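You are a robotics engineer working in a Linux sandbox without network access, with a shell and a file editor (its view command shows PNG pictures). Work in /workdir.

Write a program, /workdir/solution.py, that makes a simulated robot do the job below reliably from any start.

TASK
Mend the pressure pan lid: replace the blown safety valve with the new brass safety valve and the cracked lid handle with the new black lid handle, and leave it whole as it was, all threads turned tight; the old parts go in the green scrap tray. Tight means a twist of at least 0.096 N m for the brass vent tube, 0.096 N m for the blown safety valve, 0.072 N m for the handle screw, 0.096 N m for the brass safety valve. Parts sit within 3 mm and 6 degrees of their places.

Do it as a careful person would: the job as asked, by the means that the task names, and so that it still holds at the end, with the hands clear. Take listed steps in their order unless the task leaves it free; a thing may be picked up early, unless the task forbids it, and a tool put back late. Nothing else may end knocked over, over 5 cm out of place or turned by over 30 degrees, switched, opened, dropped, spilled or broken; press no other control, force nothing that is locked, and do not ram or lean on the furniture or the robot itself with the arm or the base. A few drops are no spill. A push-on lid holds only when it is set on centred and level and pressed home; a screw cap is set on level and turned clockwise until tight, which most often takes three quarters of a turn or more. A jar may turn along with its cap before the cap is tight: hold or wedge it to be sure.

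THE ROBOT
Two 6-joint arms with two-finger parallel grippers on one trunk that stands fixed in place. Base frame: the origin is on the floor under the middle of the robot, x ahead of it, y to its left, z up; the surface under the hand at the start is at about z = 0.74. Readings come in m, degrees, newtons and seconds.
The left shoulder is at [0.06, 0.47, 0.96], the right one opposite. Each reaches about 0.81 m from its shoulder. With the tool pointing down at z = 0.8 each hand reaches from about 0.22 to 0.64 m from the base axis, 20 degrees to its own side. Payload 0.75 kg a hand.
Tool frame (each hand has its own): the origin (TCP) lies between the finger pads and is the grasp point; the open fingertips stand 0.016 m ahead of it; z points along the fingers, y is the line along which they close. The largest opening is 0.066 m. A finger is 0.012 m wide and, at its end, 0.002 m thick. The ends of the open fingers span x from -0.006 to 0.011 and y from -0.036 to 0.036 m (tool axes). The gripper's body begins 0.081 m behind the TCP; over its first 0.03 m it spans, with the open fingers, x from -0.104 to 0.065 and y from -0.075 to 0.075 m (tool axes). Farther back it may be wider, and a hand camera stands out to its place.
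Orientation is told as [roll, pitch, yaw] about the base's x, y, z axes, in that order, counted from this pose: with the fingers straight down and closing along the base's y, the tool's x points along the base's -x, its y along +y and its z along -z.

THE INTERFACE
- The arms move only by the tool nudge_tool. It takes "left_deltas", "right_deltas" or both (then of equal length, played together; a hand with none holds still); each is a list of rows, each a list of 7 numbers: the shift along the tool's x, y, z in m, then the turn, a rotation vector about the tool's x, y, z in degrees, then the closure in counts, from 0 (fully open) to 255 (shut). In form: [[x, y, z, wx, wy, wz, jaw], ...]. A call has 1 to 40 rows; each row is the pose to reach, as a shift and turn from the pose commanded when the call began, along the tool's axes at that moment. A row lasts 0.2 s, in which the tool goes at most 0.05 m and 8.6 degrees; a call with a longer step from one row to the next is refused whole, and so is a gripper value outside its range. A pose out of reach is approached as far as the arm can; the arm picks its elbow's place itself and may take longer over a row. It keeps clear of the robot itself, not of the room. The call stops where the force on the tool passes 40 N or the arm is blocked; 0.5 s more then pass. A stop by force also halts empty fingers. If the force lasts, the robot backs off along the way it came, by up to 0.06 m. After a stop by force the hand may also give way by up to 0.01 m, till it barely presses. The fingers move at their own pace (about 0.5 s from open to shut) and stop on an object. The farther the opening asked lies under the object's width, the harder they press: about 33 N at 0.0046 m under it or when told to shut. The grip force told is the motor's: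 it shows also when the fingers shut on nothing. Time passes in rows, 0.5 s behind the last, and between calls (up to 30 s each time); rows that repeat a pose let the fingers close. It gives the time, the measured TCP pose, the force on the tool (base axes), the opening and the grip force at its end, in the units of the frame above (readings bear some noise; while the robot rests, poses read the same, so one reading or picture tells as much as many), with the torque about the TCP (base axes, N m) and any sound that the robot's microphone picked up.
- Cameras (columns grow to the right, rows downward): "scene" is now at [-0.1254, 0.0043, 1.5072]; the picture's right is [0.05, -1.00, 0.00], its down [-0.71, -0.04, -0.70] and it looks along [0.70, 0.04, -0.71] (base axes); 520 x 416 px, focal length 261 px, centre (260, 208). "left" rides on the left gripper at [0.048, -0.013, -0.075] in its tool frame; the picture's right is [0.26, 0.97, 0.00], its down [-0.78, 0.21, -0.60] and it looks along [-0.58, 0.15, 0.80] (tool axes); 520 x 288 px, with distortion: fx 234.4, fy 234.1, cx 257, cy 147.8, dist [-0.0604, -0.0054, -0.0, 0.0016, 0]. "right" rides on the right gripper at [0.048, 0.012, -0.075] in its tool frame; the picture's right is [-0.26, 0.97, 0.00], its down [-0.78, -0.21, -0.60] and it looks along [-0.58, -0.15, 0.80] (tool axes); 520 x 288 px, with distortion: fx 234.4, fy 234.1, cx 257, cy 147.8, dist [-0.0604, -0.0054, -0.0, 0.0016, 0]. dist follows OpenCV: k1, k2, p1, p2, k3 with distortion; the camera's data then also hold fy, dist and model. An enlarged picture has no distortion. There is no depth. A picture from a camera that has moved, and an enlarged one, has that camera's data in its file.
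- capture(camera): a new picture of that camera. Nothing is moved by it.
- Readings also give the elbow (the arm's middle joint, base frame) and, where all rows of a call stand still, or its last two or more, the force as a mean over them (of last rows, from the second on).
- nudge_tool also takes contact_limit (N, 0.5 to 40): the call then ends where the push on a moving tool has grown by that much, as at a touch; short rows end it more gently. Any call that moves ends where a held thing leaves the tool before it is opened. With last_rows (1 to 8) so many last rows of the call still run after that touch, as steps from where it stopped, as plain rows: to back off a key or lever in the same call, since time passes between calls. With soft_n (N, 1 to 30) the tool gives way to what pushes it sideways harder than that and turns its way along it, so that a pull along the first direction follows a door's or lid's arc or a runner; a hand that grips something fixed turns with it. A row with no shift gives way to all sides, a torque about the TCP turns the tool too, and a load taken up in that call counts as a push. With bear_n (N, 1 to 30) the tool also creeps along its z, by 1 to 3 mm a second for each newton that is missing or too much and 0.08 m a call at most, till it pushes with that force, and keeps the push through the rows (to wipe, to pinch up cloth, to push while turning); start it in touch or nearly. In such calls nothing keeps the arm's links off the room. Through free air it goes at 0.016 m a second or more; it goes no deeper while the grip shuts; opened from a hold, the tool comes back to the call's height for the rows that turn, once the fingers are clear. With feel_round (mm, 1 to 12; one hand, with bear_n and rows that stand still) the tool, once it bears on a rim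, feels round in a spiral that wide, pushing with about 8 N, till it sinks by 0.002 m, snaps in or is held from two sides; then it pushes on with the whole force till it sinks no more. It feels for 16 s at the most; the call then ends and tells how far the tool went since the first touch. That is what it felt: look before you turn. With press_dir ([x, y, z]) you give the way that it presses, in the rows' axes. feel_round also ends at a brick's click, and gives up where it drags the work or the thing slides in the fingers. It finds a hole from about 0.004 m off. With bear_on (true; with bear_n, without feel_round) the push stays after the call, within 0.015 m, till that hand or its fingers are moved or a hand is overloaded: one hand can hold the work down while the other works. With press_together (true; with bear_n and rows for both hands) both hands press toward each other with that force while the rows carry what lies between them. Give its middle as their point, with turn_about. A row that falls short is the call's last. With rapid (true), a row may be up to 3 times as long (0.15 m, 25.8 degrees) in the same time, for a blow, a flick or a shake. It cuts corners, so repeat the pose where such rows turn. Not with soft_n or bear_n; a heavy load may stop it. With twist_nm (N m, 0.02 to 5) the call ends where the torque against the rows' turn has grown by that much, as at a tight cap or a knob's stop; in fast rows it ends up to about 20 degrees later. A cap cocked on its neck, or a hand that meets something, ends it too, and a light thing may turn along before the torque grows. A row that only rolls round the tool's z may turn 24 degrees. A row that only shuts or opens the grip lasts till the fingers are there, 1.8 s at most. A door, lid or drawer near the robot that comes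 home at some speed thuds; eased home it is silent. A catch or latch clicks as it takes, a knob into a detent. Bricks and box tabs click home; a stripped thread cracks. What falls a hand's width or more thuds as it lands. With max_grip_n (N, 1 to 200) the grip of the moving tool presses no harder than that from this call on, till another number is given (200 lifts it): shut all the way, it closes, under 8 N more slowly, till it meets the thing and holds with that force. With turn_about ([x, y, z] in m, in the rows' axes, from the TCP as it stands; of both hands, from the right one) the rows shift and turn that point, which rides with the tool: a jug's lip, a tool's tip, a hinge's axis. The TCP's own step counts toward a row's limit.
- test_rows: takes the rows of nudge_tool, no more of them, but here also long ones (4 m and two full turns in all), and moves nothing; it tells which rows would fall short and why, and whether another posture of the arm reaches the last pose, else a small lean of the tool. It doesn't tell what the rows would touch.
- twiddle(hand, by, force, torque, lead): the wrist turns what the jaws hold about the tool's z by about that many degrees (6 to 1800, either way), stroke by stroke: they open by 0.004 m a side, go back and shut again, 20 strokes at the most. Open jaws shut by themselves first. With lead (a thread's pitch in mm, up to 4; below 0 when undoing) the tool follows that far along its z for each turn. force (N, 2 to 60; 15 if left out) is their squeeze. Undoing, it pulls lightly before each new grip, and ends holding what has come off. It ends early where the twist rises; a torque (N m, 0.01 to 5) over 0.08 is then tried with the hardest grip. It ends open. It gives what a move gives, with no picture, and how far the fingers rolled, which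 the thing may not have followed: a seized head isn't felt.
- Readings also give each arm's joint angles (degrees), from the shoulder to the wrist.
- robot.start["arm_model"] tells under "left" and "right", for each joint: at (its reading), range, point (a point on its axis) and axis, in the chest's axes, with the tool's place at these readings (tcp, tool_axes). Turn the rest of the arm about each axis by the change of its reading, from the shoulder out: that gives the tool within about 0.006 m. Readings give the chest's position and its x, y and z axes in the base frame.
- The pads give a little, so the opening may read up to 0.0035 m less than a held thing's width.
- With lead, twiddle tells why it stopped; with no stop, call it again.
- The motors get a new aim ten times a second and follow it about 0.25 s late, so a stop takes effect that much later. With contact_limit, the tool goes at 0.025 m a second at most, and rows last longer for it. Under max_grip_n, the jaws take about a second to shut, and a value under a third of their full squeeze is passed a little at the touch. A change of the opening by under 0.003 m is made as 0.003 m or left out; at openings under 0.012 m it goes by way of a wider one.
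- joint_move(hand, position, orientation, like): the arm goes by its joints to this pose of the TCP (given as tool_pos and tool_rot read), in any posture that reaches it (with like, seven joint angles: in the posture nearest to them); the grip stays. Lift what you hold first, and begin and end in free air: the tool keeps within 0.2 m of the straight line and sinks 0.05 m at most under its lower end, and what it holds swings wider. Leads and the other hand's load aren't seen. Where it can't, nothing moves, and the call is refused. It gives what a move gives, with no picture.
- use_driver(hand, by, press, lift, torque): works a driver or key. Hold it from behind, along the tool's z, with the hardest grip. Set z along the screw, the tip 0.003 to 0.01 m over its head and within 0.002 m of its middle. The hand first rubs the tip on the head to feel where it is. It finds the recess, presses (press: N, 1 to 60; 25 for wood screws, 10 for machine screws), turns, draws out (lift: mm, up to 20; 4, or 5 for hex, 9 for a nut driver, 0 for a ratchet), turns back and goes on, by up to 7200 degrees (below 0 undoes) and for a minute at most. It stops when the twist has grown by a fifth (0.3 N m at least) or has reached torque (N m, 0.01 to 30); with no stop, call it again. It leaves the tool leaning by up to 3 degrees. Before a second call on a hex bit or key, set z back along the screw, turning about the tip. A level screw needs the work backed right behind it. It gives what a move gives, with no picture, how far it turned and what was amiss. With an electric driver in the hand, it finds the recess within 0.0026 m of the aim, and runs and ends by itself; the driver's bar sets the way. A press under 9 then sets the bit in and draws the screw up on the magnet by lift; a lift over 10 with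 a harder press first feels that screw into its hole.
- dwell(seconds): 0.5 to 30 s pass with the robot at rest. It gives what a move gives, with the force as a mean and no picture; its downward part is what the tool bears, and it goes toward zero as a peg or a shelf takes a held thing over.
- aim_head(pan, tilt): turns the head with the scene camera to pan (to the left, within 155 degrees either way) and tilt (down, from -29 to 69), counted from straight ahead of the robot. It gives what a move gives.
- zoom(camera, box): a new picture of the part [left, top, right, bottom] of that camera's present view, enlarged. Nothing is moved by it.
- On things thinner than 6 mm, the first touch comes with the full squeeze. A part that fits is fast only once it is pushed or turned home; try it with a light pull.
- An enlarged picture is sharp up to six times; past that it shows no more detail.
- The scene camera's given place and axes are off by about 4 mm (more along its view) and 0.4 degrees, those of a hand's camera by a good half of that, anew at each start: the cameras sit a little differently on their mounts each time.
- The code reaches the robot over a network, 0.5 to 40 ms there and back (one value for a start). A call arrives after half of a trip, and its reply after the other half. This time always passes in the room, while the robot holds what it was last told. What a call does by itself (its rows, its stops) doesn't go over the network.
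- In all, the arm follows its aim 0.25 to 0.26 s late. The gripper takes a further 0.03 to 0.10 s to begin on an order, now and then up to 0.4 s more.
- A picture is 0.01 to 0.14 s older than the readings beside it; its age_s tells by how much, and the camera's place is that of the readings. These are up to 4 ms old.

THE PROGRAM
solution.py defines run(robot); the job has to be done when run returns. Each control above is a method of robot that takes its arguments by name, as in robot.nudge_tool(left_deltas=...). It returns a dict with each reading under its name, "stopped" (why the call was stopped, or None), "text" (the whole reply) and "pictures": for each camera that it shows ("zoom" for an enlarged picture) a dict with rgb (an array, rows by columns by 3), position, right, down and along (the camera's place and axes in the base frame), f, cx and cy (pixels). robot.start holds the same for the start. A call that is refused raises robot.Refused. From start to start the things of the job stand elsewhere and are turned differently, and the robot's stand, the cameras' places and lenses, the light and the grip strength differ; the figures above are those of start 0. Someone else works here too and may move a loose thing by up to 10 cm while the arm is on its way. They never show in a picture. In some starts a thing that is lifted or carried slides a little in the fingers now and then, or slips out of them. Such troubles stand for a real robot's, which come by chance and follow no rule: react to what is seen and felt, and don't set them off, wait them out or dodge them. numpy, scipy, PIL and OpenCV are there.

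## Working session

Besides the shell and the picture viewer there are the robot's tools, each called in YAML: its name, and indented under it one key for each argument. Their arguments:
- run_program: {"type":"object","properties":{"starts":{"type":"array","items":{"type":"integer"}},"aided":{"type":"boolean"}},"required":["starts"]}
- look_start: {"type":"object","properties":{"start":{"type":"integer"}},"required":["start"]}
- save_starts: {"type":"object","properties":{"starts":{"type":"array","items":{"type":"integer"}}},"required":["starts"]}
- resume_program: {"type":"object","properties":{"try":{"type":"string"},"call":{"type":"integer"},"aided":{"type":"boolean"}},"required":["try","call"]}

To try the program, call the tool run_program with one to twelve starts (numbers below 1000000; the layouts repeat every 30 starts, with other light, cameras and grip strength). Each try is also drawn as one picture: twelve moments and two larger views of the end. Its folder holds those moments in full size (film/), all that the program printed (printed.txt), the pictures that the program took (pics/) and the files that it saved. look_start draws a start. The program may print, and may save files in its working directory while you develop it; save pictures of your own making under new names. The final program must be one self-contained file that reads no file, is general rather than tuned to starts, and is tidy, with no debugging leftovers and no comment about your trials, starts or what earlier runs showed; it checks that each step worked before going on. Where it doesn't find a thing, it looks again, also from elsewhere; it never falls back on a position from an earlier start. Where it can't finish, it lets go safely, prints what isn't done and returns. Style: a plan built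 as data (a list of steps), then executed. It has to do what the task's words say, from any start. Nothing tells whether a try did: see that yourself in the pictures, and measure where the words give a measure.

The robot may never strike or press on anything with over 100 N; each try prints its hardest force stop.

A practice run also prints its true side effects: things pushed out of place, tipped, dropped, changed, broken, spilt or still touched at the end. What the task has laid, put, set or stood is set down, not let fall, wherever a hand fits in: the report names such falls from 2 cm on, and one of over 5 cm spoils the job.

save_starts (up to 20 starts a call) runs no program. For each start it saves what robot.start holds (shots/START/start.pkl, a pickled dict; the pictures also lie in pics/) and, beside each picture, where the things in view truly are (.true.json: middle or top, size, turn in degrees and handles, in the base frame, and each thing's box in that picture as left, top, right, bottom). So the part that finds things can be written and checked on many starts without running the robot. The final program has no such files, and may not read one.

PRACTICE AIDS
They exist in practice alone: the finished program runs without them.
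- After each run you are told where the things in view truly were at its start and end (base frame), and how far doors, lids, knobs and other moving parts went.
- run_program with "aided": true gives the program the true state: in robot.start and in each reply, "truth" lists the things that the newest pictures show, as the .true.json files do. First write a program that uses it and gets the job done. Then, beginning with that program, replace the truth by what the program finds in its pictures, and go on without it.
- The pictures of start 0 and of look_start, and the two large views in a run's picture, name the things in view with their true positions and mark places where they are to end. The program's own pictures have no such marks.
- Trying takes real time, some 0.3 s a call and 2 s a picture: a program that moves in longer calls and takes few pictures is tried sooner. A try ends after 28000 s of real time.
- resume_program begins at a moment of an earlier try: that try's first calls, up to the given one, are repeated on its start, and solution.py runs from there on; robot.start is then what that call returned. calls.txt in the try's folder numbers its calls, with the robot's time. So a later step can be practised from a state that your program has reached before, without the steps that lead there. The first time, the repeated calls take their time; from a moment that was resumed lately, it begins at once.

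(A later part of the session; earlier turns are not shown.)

```bash
cd /workdir && cat src/80_job.py src/90_plan.py
```

```text
# ---------------------------------------------------------------- the steps of the job

FACE = MM * np.stack([*np.meshgrid(*[np.linspace(-3.2, 3.2, 64)] * 2), np.full((64, 64), 4.0)], -1)


def face_disc(radius):
    return np.repeat(np.linalg.norm(FACE[..., :2], axis=-1, keepdims=True) < radius, 3, -1).astype(np.float32)


def face_of(view, head):
    """The fine detail in the top of a screw's head, as if seen from straight above."""
    tone, disc = tone_of(view.read(view.smooth, view.project(carry(head, FACE)))), face_disc(2.6 * MM)
    return tone - cv2.GaussianBlur(tone * disc, (0, 0), 2.5) / (cv2.GaussianBlur(disc, (0, 0), 2.5) + 1e-6)


def sameness(before, after):
    """Near 1 where the cross in a screw's head has not turned between two looks."""
    disc = face_disc(2.5 * MM)
    return cv2.matchTemplate(before, after[5:-5, 5:-5], cv2.TM_CCORR_NORMED, mask=disc[5:-5, 5:-5]).max()


class Job(Hands):
    """Each step first sees what is left of it to do, so that it can be tried again."""

    def survey(self):
        for arm in self.arms:
            if not arm.calibrated:
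                arm.calibrate()
        for base in self.bases:
            if base.seat is None:
                self.locate(base)
        self.map_table()
        self.visit(self.left, self.tray)
        if self.things["new valve"] not in self.known():
            self.search(self.things["new valve"])

    def empty_hands(self):
        for arm in self.arms:
            thing = self.held(arm)
            if thing:
                self.set_down(arm, thing)
            if arm.height() < TABLE + 0.1:
                arm.bear()
                self.withdraw(arm, max(arm.opening + 6 * MM, 0.014) if arm.jaw == SHUT else None)

    def recover(self):
        """After a setback: free the hands, and find what has gone astray."""
        for arm in self.arms:
            arm.shunned += [arm.place] if arm.height() < TABLE + 0.1 else []
        self.empty_hands()
        for base in self.bases:
            if base.lost:
                self.regain(base)
        for thing in self.things.values():
            if thing.lost:
                self.search(thing)
        if self.home is not None and self.beyond(self.lid.place) > 0.035:
            self.pull_in()

    def regain(self, base):
        """Find a tray or the lid anew, and then each loose part on it by itself."""
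        loose = [thing for thing in self.whole(base)[0] if thing.wound <= 0]
        self.locate(base)
        for thing in loose:
            thing.seen, thing.lost, thing.hints = False, True, [(base, thing.seat)]

    def beyond(self, place):
        """How far the lid's threads lie too far out for an upright left hand, with the lid at a place."""
        return max(self.left.distance(carry(place, post.seat[:3, 3])) for post in (OUTER, VENT)) - 0.52

    def pull_in(self):
        """Slide the lid to where the left hand can stand upright over its screws."""
        arm, lid = self.left, self.lid
        self.visit(arm, lid)
        self.home = lid.place if self.home is None else self.home

        def cost(place):
            far = self.right.distance(carry(place, (0.175, 0, 0))) - 0.58
            return (gap(place, lid.place)[0] / 0.1 + (gap(place, lid.place)[1] / 30) ** 2
                    + (max(self.beyond(place), 0) / 0.01) ** 2 + (max(far, 0) / 0.04) ** 2)

        if self.beyond(lid.place) > 0.018:
            options = [shift(x * MM, y * MM) @ lid.place @ spin(turned)
                       for x, y, turned in product(range(-160, 21, 10), range(-60, 161, 10), range(-24, 25, 8))]
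            self.drag_lid(next(place for place in sorted(options, key=cost) if self.can_slide(place)))
            if self.beyond(lid.place) > 0.035:
                raise Trouble("the lid is still too far away")

    def put_back(self):
        """Slide the lid to where it stood."""
        distance, angle = gap(self.lid.place, self.home)
        if (distance > 0.015 or angle > 8) and self.can_slide(self.home):
            self.drag_lid(self.home)

    def store(self, part, side, tray):
        """Set a part down in a tray, the same way up as it is."""
        arm, tray, kind = getattr(self, side), self.things[tray], part.kind
        if any(self.under(point) is not tray for point in carry(part.place, kind.body)):
            self.undo(part)
            rests = [rest for rest in kind.rests if abs(rest[2, 2] - part.place[2, 2]) < 0.55]
            seats = [seat for rest in rests for seat in self.free_seats(part, tray, rest, [arm])]
            self.bring(part, arm, Spot(tray, [seat @ spin(angle) for seat in seats for angle in kind.spins]))

    def shelve(self, part):
        """Stand a screw in the rack."""
        if part.holder is not self.tray or part.seat[2, 2] < 0.95:
            self.undo(part)
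            self.bring(part, self.left, self.rack(part))

    def mount(self, part):
        """Put the handle on the lid's studs, or the guard on the handle. What lies over it has to come off first."""
        handle, guard = self.plates
        screws = [thing for thing in self.known() if thing.kind is SCREWS and thing.holder is self.lid]
        if part is guard:
            self.mount(handle)
        for attempt in range(4):
            if self.misfit(part) < (1.3 + 0.3 * attempt if part is guard else 3.0) * MM:
                return
            if part is guard and self.misfit(part) < 9 * MM:
                self.straighten(self.left, part)
            else:
                for screw in screws:
                    self.shelve(screw)
                if part is handle and guard.holder is self.lid:
                    self.store(guard, "left", "repair tray")
                self.bring(part, self.left, Spot(self.lid, [np.eye(4)], 0.0 if part is guard else STUDS))
            self.examine(self.left, self.lid, part.focus)
        raise Trouble(f"the {part.name} does not sit in its place")

    def stands(self, part, within=3 * MM):
        """Whether a screw or valve is in its hole."""
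        if not part.post or part.holder is not self.lid:
            return False
        length = part.kind.thread.length
        return (np.linalg.norm((part.seat - part.post.seat)[:2, 3]) < within and part.seat[2, 2] > 0.97
                and part.rise < length + min(0.6 * (-part.kind.foot[2] - length), 3.5 * MM))

    def insert(self, part):
        """Stand a screw or valve straight in its hole, on the start of its thread."""
        thread, plates = part.kind.thread, self.plates if part.kind is SCREWS else []
        seats = [shift(0, 0, thread.length) @ part.post.seat @ spin(heading) for heading in range(0, 360, 30)]
        for _ in range(4):
            if self.stands(part, 3 * MM if part.wound > 0 else min(0.9 + 0.25 * part.tries, 3) * MM):
                return
            if plates:
                self.mount(plates[-1])
            self.bring(part, self.left, Spot(self.lid, seats, -part.kind.foot[2] - thread.length, plates))
            part.tries += 1
        raise Trouble(f"the {part.name} does not stand in its hole")

    # ------------------------------------------------------------ turning

    def engage(self, part, sign):
        """Have the open fingers round a screw or valve. Gives the roll at which to grip it for a stroke.
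        A screw's head is so flat that the fingertips have to rest on the guard while it is near its seat."""
        arm, post, thread = self.left, part.post, part.kind.thread
        slacks = [((0.6 * MM, 0.6 * MM, 1.5 * MM), (2, 2, 13 if thread.period else 0.1))]
        wide, rested = thread.opening + 7 * MM, 0.0

        def hover():
            return np.clip(0.8 * (part.rise - 1.6 * MM) if sign > 0 else 0.6 * (part.rise - 0.7 * MM), 0, 2.4 * MM)

        def tool():
            return self.lid.place @ pose((part.seat - post.seat)[:3, 3] * (1, 1, 0) + hover() * UP) @ post.tool

        if np.greater(gap(arm.place, tool()), (8 * MM, 15)).any():
            self.approach(arm, part, tool, wide, slacks)
        for attempt in range(7):
            resting = not thread.period and hover() < 0.3 * MM
            if resting:
                if abs(arm.told[2, 3] - rested) > 0.25 * MM:
                    arm.sink(carry(tool(), TIP)[2] - 1.2 * MM, again=attempt > 0)
                arm.bear(post.rest)
                rested = arm.told[2, 3]
            view = self.examine(arm, part, slacks=slacks)[-1]
            miss = arm.miss(tool(), TIP)
            aside = np.linalg.norm(miss[:2])
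            high = abs(miss[2]) > thread.leeway * (1.5 if resting else 1.1) + 0.1 * MM * attempt
            if aside < thread.leeway * (1 + 0.15 * attempt) and not high and abs(miss[5]) < 3:
                break
            if aside > 3 * MM or high and resting:
                arm.grip(wide)
                arm.plumb(carry(tool(), TIP)[2] + 4 * MM)
                arm.settle(shift(0, 0, 3 * MM) @ tool())
                self.descend(arm, tool())
            elif high:
                arm.plumb(carry(tool(), TIP)[2])
            arm.line_up(tool(), within=0.45 * thread.leeway)
        else:
            raise Trouble(f"the fingers do not get round the {part.name}")
        arm.set_jaw(thread.opening)
        if thread.period:
            start = -0.4 * sign * post.half
            return start + wrap(yaw_of(arm.place) - yaw_of(part.place) - start, thread.period)
        part.face = face_of(view, pose(part.place[:3, 3], self.lid.place[:3, :3]))
        return -sign * post.half

    def wind(self, part, degrees):
        """Note that a part has been turned clockwise by so much."""
        thread = part.kind.thread
        rise = np.clip(part.rise - degrees / 360 * thread.pitch, 0, thread.length)
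        part.seat = shift(0, 0, rise) @ part.post.seat @ spin(yaw_of(part.seat) - degrees)
        part.wound += degrees
        self.lid.stray = NUDGED

    def grips_it(self, part):
        return -2.6 * MM < self.left.opening - part.kind.thread.width < 3 * MM

    def let_go(self, part):
        """Open the fingers and roll back to the middle of the stroke."""
        self.left.grip(part.kind.thread.opening)
        self.left.roll(wrap(yaw_of(self.left.place) - yaw_of(self.lid.place @ part.post.tool)))

    def spin_to(self, part, sign, goal):
        """Turn a part that runs easily till `wound` has come to a goal. The part's height keeps that count honest.
        Tells whether it got there."""
        arm, half, thread, idle = self.left, part.post.half, part.kind.thread, 0.0
        for _ in range(int(abs(goal - part.wound) / (10 * half)) + 4):
            if sign * (goal - part.wound) <= 0 or sign > 0 and idle > 600 and part.rise > thread.length - MM:
                break
            start = self.engage(part, sign)
            if (part.rise if sign > 0 else thread.length - part.rise) > 1.3 * MM:
                seen = 360 * (thread.length - part.rise + sign * 0.8 * MM) / thread.pitch
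                idle += max(part.wound - seen, 0.0)
                part.wound = sign * min(sign * part.wound, sign * seen)
            rolled = 0.0
            for _ in range(2):
                count = int(np.clip(np.ceil(sign * (goal - part.wound) / (2 * half)), 1, 4 if thread.period else 5))
                starts = [start] + [-sign * half] * (count - 1)
                stopped = arm.strokes([angle - rolled for angle in starts], sign * half - rolled)
                sound = not stopped and self.grips_it(part)
                if sound or sign > 0:
                    self.wind(part, sum(sign * half - angle for angle in starts))
                if not sound or sign * (goal - part.wound) <= 0:
                    break
                start, rolled = -sign * half, sign * half
            self.let_go(part)
        return sign * (goal - part.wound) <= 0

    def wrench(self, part, sign, needed):
        """Slow strokes with the lid pressed down: clockwise till so many have met the part's seat, the other way
        till so many have turned it. At its seat a valve stops the wrist or takes the lid along, and a screw
        stays behind in the fingers."""
        arm, post, thread = self.left, part.post, part.kind.thread
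        start, count, limit = self.engage(part, sign), 0, dict(twist_nm=thread.twist) if sign > 0 else {}
        for stroke in range(int(700 / post.half)):
            heading, before, touching = yaw_of(self.lid.place), part.face, arm.touching
            arm.roll(start)
            arm.grip(0.0)
            sound, stopped, rolled = self.grips_it(part), None, 0.0
            if sound:
                arm.bear(thread.press + (min(stroke, 6) if sign < 0 else 0))
                rolled = yaw_of(arm.place)
                stopped = arm.roll(sign * post.half - start, pace=5.0, **limit)
                sound, rolled = self.grips_it(part), wrap(rolled - yaw_of(arm.place))
                self.wind(part, rolled)
                arm.bear(post.rest if touching else 0)
            self.let_go(part)
            self.lid.stray = (2 * MM, 0.5 * post.half)
            start = self.engage(part, sign)
            if thread.period:
                turned = rolled - wrap(heading - yaw_of(self.lid.place))
                stuck = stopped or abs(rolled - turned) > 8
            else:
                stuck = sameness(before, part.face) > 0.39
                turned = 0.0 if stuck else rolled
            part.wound += turned - rolled
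            if sound:
                count = count + 1 if bool(stuck) == (sign > 0) else max(count - 2, 0)
            if count == needed:
                return
        raise Trouble(f"the {part.name} does not {'get tight' if sign > 0 else 'come loose'}")

    def undo(self, part, goal=None):
        """Unscrew a part till so many degrees of its thread are left, or else till it stands loose in its hole."""
        if not self.stands(part):
            return
        goal = goal or -0.1 * part.full - 220
        if part.wound > part.full - 270:
            self.wrench(part, -1, 1 if part.kind.thread.period else 2)
        if part.wound > goal:
            if not self.spin_to(part, -1, goal):
                raise Trouble(f"the {part.name} does not come out")
            self.withdraw(self.left, part.kind.thread.opening)

    def run_down(self, part, goal=None):
        """Screw a part in by so many degrees, or else till about its seat. One that doesn't catch its thread
        has to come out again."""
        self.insert(part)
        if not self.spin_to(part, 1, goal or part.full + (-130 if part.kind.thread.period else 130)):
            if part.rise > part.kind.thread.length - MM:
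                self.shelve(part)
            raise Trouble(f"the {part.name} does not go in")

    def tighten(self, part):
        """Turn a part on till it is tight on its seat. One that sticks before its seat has to come out again."""
        self.run_down(part)
        self.wrench(part, 1, 2 if part.kind.thread.period else 4)
        if part.rise > 2 * MM:
            self.shelve(part)
            raise Trouble(f"the {part.name} stuck before its seat")
        part.seat, part.wound = part.post.seat @ spin(yaw_of(part.seat)), part.full
        self.withdraw(self.left, part.kind.thread.opening)

    def askew(self, plate):
        """Whether the handle or the guard lies off its place by more than is safe."""
        distance, angle = gap(plate.seat @ pose(plate.kind.middle), pose(plate.kind.middle))
        return max(distance / (2.1 * MM), angle / 3.4) > 1 + 0.15 * plate.tries

    def clamp(self, part):
        """Tighten a screw on the handle and the guard. Where they turn askew, ease it and set them straight."""
        while True:
            self.tighten(part)
            self.examine(self.left, self.lid, part.focus)
            plates = list(filter(self.askew, self.plates))
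            if not plates:
                return
            self.wrench(part, -1, 3)
            self.withdraw(self.left, part.kind.thread.opening)
            for plate in plates:
                plate.tries += 1
                self.straighten(self.left, plate)


# ---------------------------------------------------------------- the plan

Step = namedtuple("Step", "text skill part details", defaults=(None, ()))
PLAN = [
    Step("find the things", Job.survey),
    Step("pull the lid within reach", Job.pull_in),
    Step("undo most of the outer screw", Job.undo, "outer screw", (100,)),
    Step("undo the inner screw", Job.undo, "inner screw"),
    Step("stand the inner screw in the rack", Job.shelve, "inner screw"),
    Step("undo the rest of the outer screw", Job.undo, "outer screw"),
    Step("stand the outer screw in the rack", Job.shelve, "outer screw"),
    Step("lay the guard in the repair tray", Job.store, "guard", ("left", "repair tray")),
    Step("lay the cracked handle in the scrap tray", Job.store, "cracked handle", ("right", "scrap tray")),
    Step("undo the blown valve", Job.undo, "blown valve"),
    Step("put the blown valve in the scrap tray", Job.store, "blown valve", ("right", "scrap tray")),
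    Step("stand the new valve in its hole", Job.insert, "new valve"),
    Step("screw the new valve in", Job.run_down, "new valve"),
    Step("tighten the new valve", Job.tighten, "new valve"),
    Step("put the new handle on", Job.mount, "new handle"),
    Step("put the guard on", Job.mount, "guard"),
    Step("stand the inner screw in its hole", Job.insert, "inner screw"),
    Step("stand the outer screw in its hole", Job.insert, "outer screw"),
    Step("start the outer screw on its thread", Job.run_down, "outer screw", (750,)),
    Step("screw the inner screw in", Job.run_down, "inner screw"),
    Step("tighten the inner screw", Job.clamp, "inner screw"),
    Step("screw the outer screw in", Job.run_down, "outer screw"),
    Step("tighten the outer screw", Job.tighten, "outer screw"),
    Step("slide the lid back", Job.put_back),
]
TRIES, PATIENCE = 6, 6000


def execute(job, plan):
    """Work through the steps, each with several tries while the seconds of patience last. Gives those left."""
    left, setbacks, shaken = list(plan), Counter(), False
    while left:
        step = left[0]
        try:
            if shaken:
                job.recover()
            step.skill(job, *([job.things[step.part]] if step.part else []), *step.details)
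            left, shaken = left[1:], False
        except Exception as trouble:
            print(f"Setback in '{step.text}': {trouble}")
            setbacks[step.text] += 1
            shaken = True
            if setbacks[step.text] == TRIES or job.link.now["t"] > PATIENCE:
                break
    return left


def leave(job):
    """Let go of everything and take the hands away."""
    with suppress(Exception):
        job.empty_hands()
    for arm in job.arms:
        with suppress(Exception):
            job.park(arm)


def run(robot):
    job = Job(robot)
    left = execute(job, PLAN)
    leave(job)
    print("Not done: " + "; ".join(step.text for step in left) if left else "The lid is mended.")
```

```bash
cd /workdir && cat src/40_arm.py
```

```text
# ---------------------------------------------------------------- the arms

JOINTS = [0, 1, 3, 4, 5, 6]
LEAD_UP = np.array([0.10, 0.52, 0.32, 0.10, 0.12, 0.10])
LEAD_DOWN = np.array([0.10, 0.98, 0.30, 0.10, 0.12, 0.10])
MOST_LEAD = np.array([1.0, 2.5, 1.5, 0.6, 0.6, 0.6])
LEAD_AT_REST = (LEAD_UP - LEAD_DOWN) / 2
SOFTNESS = np.array([0.1, 0.22, 0.18, 0.0, 0.0, 0.0])
OFFSET_DOUBT = np.array([1.0, 1.0, 1.0, 2.0, 2.0, 2.0])
STICK = np.array([0.08, 0.12, 0.12, 0.10, 0.10, 0.10])
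JOINT_CHOICES = [[j for j in range(6) if k >> j & 1] for k in range(1, 64)]
SHUT = 255.0
WRIST = np.array([0.0, 0.0, -0.2])


def jaw_for(opening):
    return float(np.interp(opening / MM, [0.0, 11.8, 14.0, 26.9, 45.1, 66.1], [SHUT, 210, 200, 150, 80, 0]))


class Trouble(Exception):
    """A step did not work."""


class Link:
    """Calls the robot and keeps its newest readings."""

    def __init__(self, robot):
        self.robot, self.now, self.arms = robot, robot.start, []

    def call(self, control, **arguments):
        reply = getattr(self.robot, control)(**arguments)
        if "left_tool_pos" in reply:
            self.now = reply
            for arm in self.arms:
                arm.read()
        return reply

    def picture(self, camera):
        return self.call("capture", camera=camera)["pictures"][camera]

    def enlarged(self, camera, lens, point, span):
        """A picture that is about `span` high at a point. `lens` is the camera's whole view."""
        times = min(lens.height / (span * lens.scale(point)), 6.0)
        if times < 1.1:
            return self.picture(camera)
        half = np.array([lens.width, lens.height]) / times / 2
        middle = np.clip(lens.project(point), half, (lens.width, lens.height) - half)
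        corners = [float(x) for x in (*(middle - half), *(middle + half))]
        return self.call("zoom", camera=camera, box=corners)["pictures"]["zoom"]


class Chain:
    """The kinematics of one arm, angles in degrees."""

    def __init__(self, model, chest):
        self.zero = np.array(model["at"])[JOINTS]
        self.limits = np.array(model["range"])[JOINTS]
        self.points = carry(chest, np.array(model["point"])[JOINTS])
        self.axes = unit(np.array(model["axis"])[JOINTS]) @ chest[:3, :3].T
        u, _, v = np.linalg.svd(np.array(model["tool_axes"]).T)
        self.end = chest @ pose(model["tcp"], u @ v)

    def walk(self, joints):
        """The tool's pose, and a point on each joint's axis with its direction."""
        motion, points, axes = np.eye(4), [], []
        for point, axis, angle in zip(self.points, self.axes, joints - self.zero):
            points.append(carry(motion, point)), axes.append(motion[:3, :3] @ axis)
            rot = turn(axis * angle)
            motion = motion @ pose(point - rot @ point, rot)
        return motion @ self.end, np.array(points), np.array(axes)

    def forward(self, joints):
        return self.walk(joints)[0]

    def slopes(self, joints, point):
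        """How a point that rides with the tool shifts (m) and turns (degrees) for a degree of each joint."""
        _, points, axes = self.walk(joints)
        return np.vstack([np.radians(np.cross(axes, point - points)).T, axes.T])

    def solve(self, goal, joints):
        """The joint angles nearest to the given ones that reach a pose, or None."""
        joints, weights = np.array(joints, float), np.array([300.0] * 3 + [1.0] * 3)
        for _ in range(25):
            here = self.forward(joints)
            miss = twist_of(goal @ inv(here), here[:3, 3]) * weights
            if np.abs(miss).max() < 2e-3:
                return joints
            slopes = self.slopes(joints, here[:3, 3]) * weights[:, None]
            step = np.linalg.solve(slopes.T @ slopes + 1e-4 * np.eye(6), slopes.T @ miss)
            joints += step * min(1.0, 20 / max(np.abs(step).max(), 1e-9))
        return None


def between(a, b, share):
    return pose(a[:3, 3] + share * (b[:3, 3] - a[:3, 3]),
                turn(share * turn_of(b[:3, :3] @ a[:3, :3].T)) @ a[:3, :3])


def gap(a, b):
    """How far two poses lie apart, in m and in degrees."""
    return np.linalg.norm(a[:3, 3] - b[:3, 3]), np.linalg.norm(turn_of(a[:3, :3].T @ b[:3, :3]))


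class Arm:
    """One arm with its hand and camera.

    The joints truly stand a few degrees off their readings; `offsets` is learnt from every look at a
    thing that lies level. They also stick, so `aim`, their command, is kept ahead of them."""

    def __init__(self, link, side):
        self.link, self.side = link, side
        start = link.robot.start
        chest = pose(start["chest position"], np.array(start["chest axes"], float).T)
        self.chain = Chain(start["arm_model"][side], chest)
        self.offsets, self.doubt = np.zeros(6), np.diag(OFFSET_DOUBT ** 2)
        self.learnt_at = None
        self.jaw, self.touching, self.calibrated, self.shunned, self.asked = 0.0, False, False, [], {}
        self.read()
        self.lens = View(start["pictures"][side])
        self.mount = inv(self.told) @ self.lens.camera
        self.aim = self.joints + self.felt_lead()
        link.arms.append(self)

    def reading(self, name):
        return np.array(self.link.now[f"{self.side}_{name}"], float)

    def read(self):
        rot = Rotation.from_euler("xyz", self.reading("tool_rot"), degrees=True).as_matrix() @ DOWNWARD
        self.told = pose(self.reading("tool_pos"), rot)
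        angles = self.reading("joint angles")[JOINTS]
        solved = self.chain.solve(self.told, angles)
        self.joints = angles if solved is None else solved
        self.opening = float(self.reading("opening"))
        self.force = self.reading("mean force" if f"{self.side}_mean force" in self.link.now else "wrist_force")

    def felt_lead(self):
        """How far the commands lead the joints, by the force reading. Friction shows in it only by half."""
        wrist = self.chain.walk(self.joints)[1][4]
        torques = -np.degrees(self.force @ self.chain.slopes(self.joints, wrist)[:3])
        return SOFTNESS * torques * (1 if self.touching else 2)

    @property
    def place(self):
        return self.chain.forward(self.joints + self.offsets)

    def distance(self, points):
        """How far points lie from the shoulder, seen from above."""
        return np.linalg.norm((points - self.chain.points[0])[..., :2], axis=-1)

    def joints_for(self, goal, near):
        joints = self.chain.solve(goal, near + self.offsets)
        return None if joints is None else joints - self.offsets

    def posture(self, goal):
        """The joint angles that reach a pose with the elbow up and the wrist bent down, or None."""
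        links, joints = self.chain, self.chain.zero.copy()
        if self.distance(carry(goal, WRIST)) > 0.59:
            return None
        bearings = [np.degrees(np.arctan2(*(a[:3, 3] - links.points[0])[1::-1])) for a in (links.end, goal)]
        joints[0] += (bearings[1] - bearings[0]) * np.sign(links.axes[0][2])
        here, _, axes = links.walk(joints)
        rest = goal[:3, :3] @ (align(here[:3, 2], goal[:3, 2]) @ here[:3, :3]).T
        joints[5] += turn_of(rest) @ goal[:3, 2] * np.sign(axes[5] @ here[:3, 2])
        joints = self.joints_for(goal, joints)
        if joints is None:
            return None
        joints[5] = wrap(joints[5])
        inside = (joints > links.limits[:, 0] + 4) & (joints < links.limits[:, 1] - 4)
        natural = joints[0] < 70 and joints[2] > 25 and joints[4] > 8 and abs(joints[3]) < 110
        return joints if inside.all() and natural else None

    def meets_body(self, joints):
        """Asks the robot whether its own body would keep the hand from a pose, or leave it little room."""
        key = tuple(np.round(joints / (2, 3, 3, 10, 8, 20)))
        if key not in self.asked:
            way = [shift(0.02, 0, 0.05) @ self.chain.forward(self.aim + share * (joints - self.aim))
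                   for share in (0.33, 0.67, 1)]
            rows = self.rows(way + [shift(-7 * MM) @ self.chain.forward(joints)], [self.jaw] * 4)
            self.asked[key] = "4 (" in self.link.call("test_rows", **rows)["text"]
        return self.asked[key]

    def strain(self, goal):
        """How awkward a pose is for the arm: 0 where it is easy, infinite out of reach or at the robot's own
        body. Poses like those in which something went wrong count as awkward."""
        joints, body = self.posture(goal), carry(goal, (0, 0, -0.07))
        if joints is None or body[0] < 0.28 and body[2] < 0.9 and (body[0] < 0.22 or self.meets_body(joints)):
            return np.inf
        mishaps = sum(distance < 0.03 and angle < 14 for distance, angle in (gap(goal, tool) for tool in self.shunned))
        over = np.array([3 * (joints[0] - 64), 72 - joints[2], joints[2] - 140, 35 - joints[4], joints[4] - 110,
                         abs(joints[3]) - 55, abs(joints[5]) - 145])
        return float(((np.maximum(over, 0) / 12) ** 2).sum() + (joints[5] / 250) ** 2 + 2.5 * mishaps)

    # ------------------------------------------------------------ moving

    def set_jaw(self, opening):
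        if opening is not None:
            self.jaw = jaw_for(opening)

    def rows(self, poses, jaws):
        """The argument of a call that leads the tool through poses, as the robot reads them."""
        steps = inv(self.chain.forward(self.aim)) @ np.array(poses)
        return {f"{self.side}_deltas": [[float(x) for x in (*step[:3, 3], *turn_of(step[:3, :3]), jaw)]
                                        for step, jaw in zip(steps, jaws)]}

    def play(self, aims, jaws=None, **options):
        """One call through the given joint commands. Gives why it was stopped, or None."""
        rows = self.rows([self.chain.forward(aim) for aim in aims], jaws or [self.jaw] * len(aims))
        stopped = self.link.call("nudge_tool", **rows, **options)["stopped"]
        lead = self.felt_lead()
        if not stopped:
            asked = aims[-1] - self.joints
            in_air = np.where(SOFTNESS > 0, (asked + lead) / 2, np.clip(asked, -LEAD_UP, LEAD_UP))
            lead = asked if self.touching else in_air
        self.aim = self.joints + np.clip(lead, -MOST_LEAD, MOST_LEAD)
        return stopped

    def run(self, aims, jaws=None):
        stopped = self.play(aims, jaws)
        if stopped:
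            raise Trouble(f"the {self.side} arm stopped: {stopped}")

    def route(self, goals, pace, turn_pace):
        """Joint commands along straight lines through the goals, each joint led by what it sticks."""
        aims, here, joints, lead = [], self.place, self.joints, self.aim - self.joints
        for goal in goals:
            length, angle = gap(here, goal)
            rows = int(max(1, np.ceil(length / pace), np.ceil(angle / turn_pace)))
            for row in range(1, rows + 1):
                reached = self.joints_for(between(here, goal, row / rows), joints)
                if reached is None:
                    raise Trouble(f"a place is out of the {self.side} arm's reach")
                way = reached - joints
                lead = lead + np.minimum(np.abs(way) * rows / 0.1, 1) * (np.where(way > 0, LEAD_UP, -LEAD_DOWN) - lead)
                aims.append(reached + lead)
                joints = reached
            here = goal
        return aims

    def move(self, *goals, opening=None, pace=0.025, turn_pace=6.0):
        self.set_jaw(opening)
        self.touching = False
        aims = self.route(goals, pace, turn_pace)
        for part in np.array_split(np.array(aims), int(np.ceil(len(aims) / 24))):
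            self.run(list(part))

    def push(self, newtons):
        """What the joint commands must lead by to press straight down."""
        return -newtons * SOFTNESS * np.degrees(self.chain.slopes(self.joints, self.told[:3, 3])[2])

    def bear(self, newtons=0.0):
        """Take the strain off the joints, so that they don't creep on, and leave a push straight down."""
        self.touching = newtons > 0
        self.play([self.joints + LEAD_AT_REST + self.push(newtons)] * 3)

    def step(self, chosen, by, rows=1):
        """Turn only the chosen joints."""
        aim, way = self.joints + LEAD_AT_REST, np.zeros(6)
        aim[chosen] = self.joints[chosen] + np.where(by > 0, LEAD_UP[chosen], -LEAD_DOWN[chosen])
        way[chosen] = by
        rows = max(rows, int(np.ceil(np.abs(by).sum() / 3)))
        if rows > 30:
            raise Trouble(f"the {self.side} hand is far from where it should be")
        self.run([aim + way * min(row / rows, 1) for row in range(rows + 2)])

    def slopes(self, point):
        return self.chain.slopes(self.joints + self.offsets, carry(self.place, point))

    def miss(self, goal, point):
        """The shift and turn, in the base frame, that would take a point of the tool to its goal."""
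        return twist_of(goal @ inv(self.place), carry(self.place, point))

    def settle(self, goal, point=TIP, within=1.2 * MM):
        """Small steps, each by the joints that suit it best, till the tool is near its goal."""
        self.touching = False
        weights = np.array([1 / within] * 3 + [1.5] * 3)
        for _ in range(4):
            want, slopes = self.miss(goal, point) * weights, self.slopes(point) * weights[:, None]
            if np.abs(want).max() < 1:
                break
            options = []
            for chosen in JOINT_CHOICES:
                part = slopes[:, chosen]
                step = np.linalg.lstsq(part, want, rcond=None)[0]
                options.append((((part @ step - want) ** 2).sum() + ((part * STICK[chosen]) ** 2).sum(), chosen, step))
            _, chosen, step = min(options, key=lambda option: option[0])
            self.step(chosen, 0.9 * step)
        if np.linalg.norm(self.miss(goal, point)[:3]) > 0.01:
            raise Trouble(f"the {self.side} hand does not get to its place")

    def line_up(self, goal, point=TIP, sinking=False, within=0.35 * MM):
        """Turn the wrist, which hardly sticks, till a point of the tool is right over its goal, or till
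        `sink` would take it there."""
        self.touching = False
        weights = np.array([1 / within, 1 / within, 2.5])
        for _ in range(7):
            miss, slopes = self.miss(goal, point), self.slopes(point)
            way = slopes[:, 1] / slopes[2, 1] if sinking else np.eye(6)[2]
            miss = (miss - way * miss[2])[[0, 1, 5]] * weights
            slopes = (slopes - np.outer(way, slopes[2]))[[0, 1, 5], 3:] * weights[:, None]
            if np.abs(miss).max() < 1:
                break
            by = np.linalg.solve(slopes.T @ slopes + 0.3 * np.eye(3), slopes.T @ miss)
            useful = np.abs(by) * np.linalg.norm(slopes, axis=0) > 0.4
            if useful.any():
                self.step(np.arange(3, 6)[useful], by[useful])

    def height(self, point=TIP):
        return carry(self.place, point)[2]

    def nudge(self, goal, point=TIP):
        """Take a point a short way to a goal above or below it, by the shoulder and the wrist alone."""
        way = goal - carry(self.place, point)
        self.touching = False
        by = np.linalg.lstsq(self.slopes(point)[:3, [1, 3, 4]], way, rcond=0.05)[0]
        self.step([1, 3, 4], by, rows=1 + int(abs(way[2]) / (3 * MM)))

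    def plumb(self, level, point=TIP):
        """Take a point straight up or down to a height."""
        self.nudge(np.r_[carry(self.place, point)[:2], level], point)

    def sink(self, level, point=TIP, spare=0.0, again=True):
        """Lower a point to a height by the shoulder alone, pressing lightly on what stops it. Gives how
        far above that height it stays."""
        for extra in (0.0, spare) if again else (0.0,):
            way = level - self.height(point)
            if way < -0.3 * MM:
                self.touching = True
                self.step([1], np.array([(way - extra) / self.slopes(point)[2, 1]]), rows=1 + int(-way / (2.5 * MM)))
        return self.height(point) - level

    def grip(self, opening):
        """Move only the fingers. Gives the opening reached."""
        self.set_jaw(opening)
        self.play([self.aim] * 2)
        return self.opening

    def rolled(self, degrees):
        """The present command with the hand rolled clockwise, as seen from above."""
        _, _, axes = self.chain.walk(self.joints)
        return self.aim + np.r_[np.zeros(5), degrees * np.sign(axes[5] @ self.told[:3, 2])]

    def roll_rows(self, start, end, jaw, pace=23.5):
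        steps = max(1, int(np.ceil(abs(end - start) / pace)))
        return [(self.rolled(start + (end - start) * (k + 1) / steps), jaw) for k in range(steps)]

    def strokes(self, starts, end):
        """For each start: roll there with open fingers, grip and roll to `end`, in degrees from the present roll.
        Ends holding. Gives why it was stopped, or None."""
        rows, angle = [], 0.0
        for start in starts:
            for leg in ((angle, angle, self.jaw), (angle, start, self.jaw),
                        (start, start, SHUT), (start, end, SHUT), (end, end, SHUT)):
                rows += self.roll_rows(*leg)
            angle = end
        return self.play(*zip(*rows))

    def roll(self, degrees, pace=23.5, **options):
        """Roll clockwise and stay. Gives why the roll was stopped, or None."""
        aims = [aim for aim, _ in self.roll_rows(0.0, degrees, self.jaw, pace)]
        return self.play(aims + aims[-1:], **options)

    # ------------------------------------------------------------ seeing

    def views(self, point, *spans):
        """Pictures that are about so high at a point."""
        self.lens.camera = self.place @ self.mount
        return [View(self.link.enlarged(self.side, self.lens, point, span), self.lens.camera) for span in spans]

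    def in_view(self):
        """The hand, as something that hides other things."""
        return hand(self.opening), self.place, 0.5 * MM

    def sight(self, views, model, place, about, strays, others, riders):
        """Fit a thing that lies level, and improve the joint offsets by it. Each of `strays` is a guess at
        how far (m, degrees) it may lie from `place`; the later ones serve where the first fits poorly."""
        doubt = np.zeros((10, 10))
        doubt[:6, :6] = self.doubt
        if self.learnt_at is not None:
            travel = np.abs(self.joints - self.learnt_at)
            doubt[:6, :6] += np.diag(0.02 ** 2 + (0.004 * travel) ** 2 + (0.002 * travel[:5].sum()) ** 2)
        slopes = np.zeros((6, 10))
        slopes[:, :6] = -self.chain.slopes(self.joints + self.offsets, carry(place, about))
        slopes[:3, 6:9], slopes[5, 9] = np.eye(3), 1.0
        slopes = np.kron(np.eye(2), place[:3, :3].T) @ slopes
        priors = [doubt + np.diag([0.0] * 6 + [far, far, 0.4 * MM, turned]) ** 2 for far, turned in strays]
        spreads = [slopes @ prior @ slopes.T + doubts(0.2 * MM, 0.1) for prior in priors]
        seen, which = find_any(views, model, place, spreads, about, others, riders)
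        if seen.score < FAIR:
            return seen
        gain = priors[which] @ slopes.T @ np.linalg.inv(spreads[which])
        change = gain @ twist_of(inv(place) @ seen.place, about)
        self.doubt = (priors[which] - gain @ (spreads[which] - seen.doubt) @ gain.T)[:6, :6]
        before = self.place
        self.offsets, self.learnt_at = self.offsets + change[:6], self.joints
        for view in views:
            view.camera = self.place @ self.mount
        found = self.place @ inv(before) @ seen.place
        level = spin(yaw_of(found))
        return seen._replace(place=pose(carry(found, about) - carry(level, about)) @ level)

    def calibrate(self):
        """Find how the camera sits on its mount, from how it sees the fingers."""
        about, groups = np.array([0.003, 0, 0.016]), []
        for opening in (0.014, 0.05):
            self.grip(opening)
            tips = [about] if opening < 0.02 else [about + (0, side * self.opening / 2, 0) for side in (-1, 1)]
            views = [self.views(carry(self.place, tip - (0, 0, 0.006)), 0.034)[0] for tip in tips]
            for view in views:
                view.camera, view.model = self.mount, fingers(self.opening)
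            groups += views
        tries = [fit(groups, None, place, doubts(3 * MM, 0.25), self.mount[:3, 3], expected=np.eye(4), start=3 * MM)
                 for _, place in seek(groups[0], groups[0].model, [np.eye(4)], 7 * MM, about, grain=0.3 * MM)]
        best = fit(groups, None, max(tries, key=score_of).place, doubts(15 * MM, 0.25), self.mount[:3, 3],
                   expected=np.eye(4), start=0.6 * MM)
        if best.score < FAIR:
            raise Trouble(f"the {self.side} camera does not show the fingers clearly")
        self.mount, self.calibrated = inv(best.place) @ self.mount, True
```

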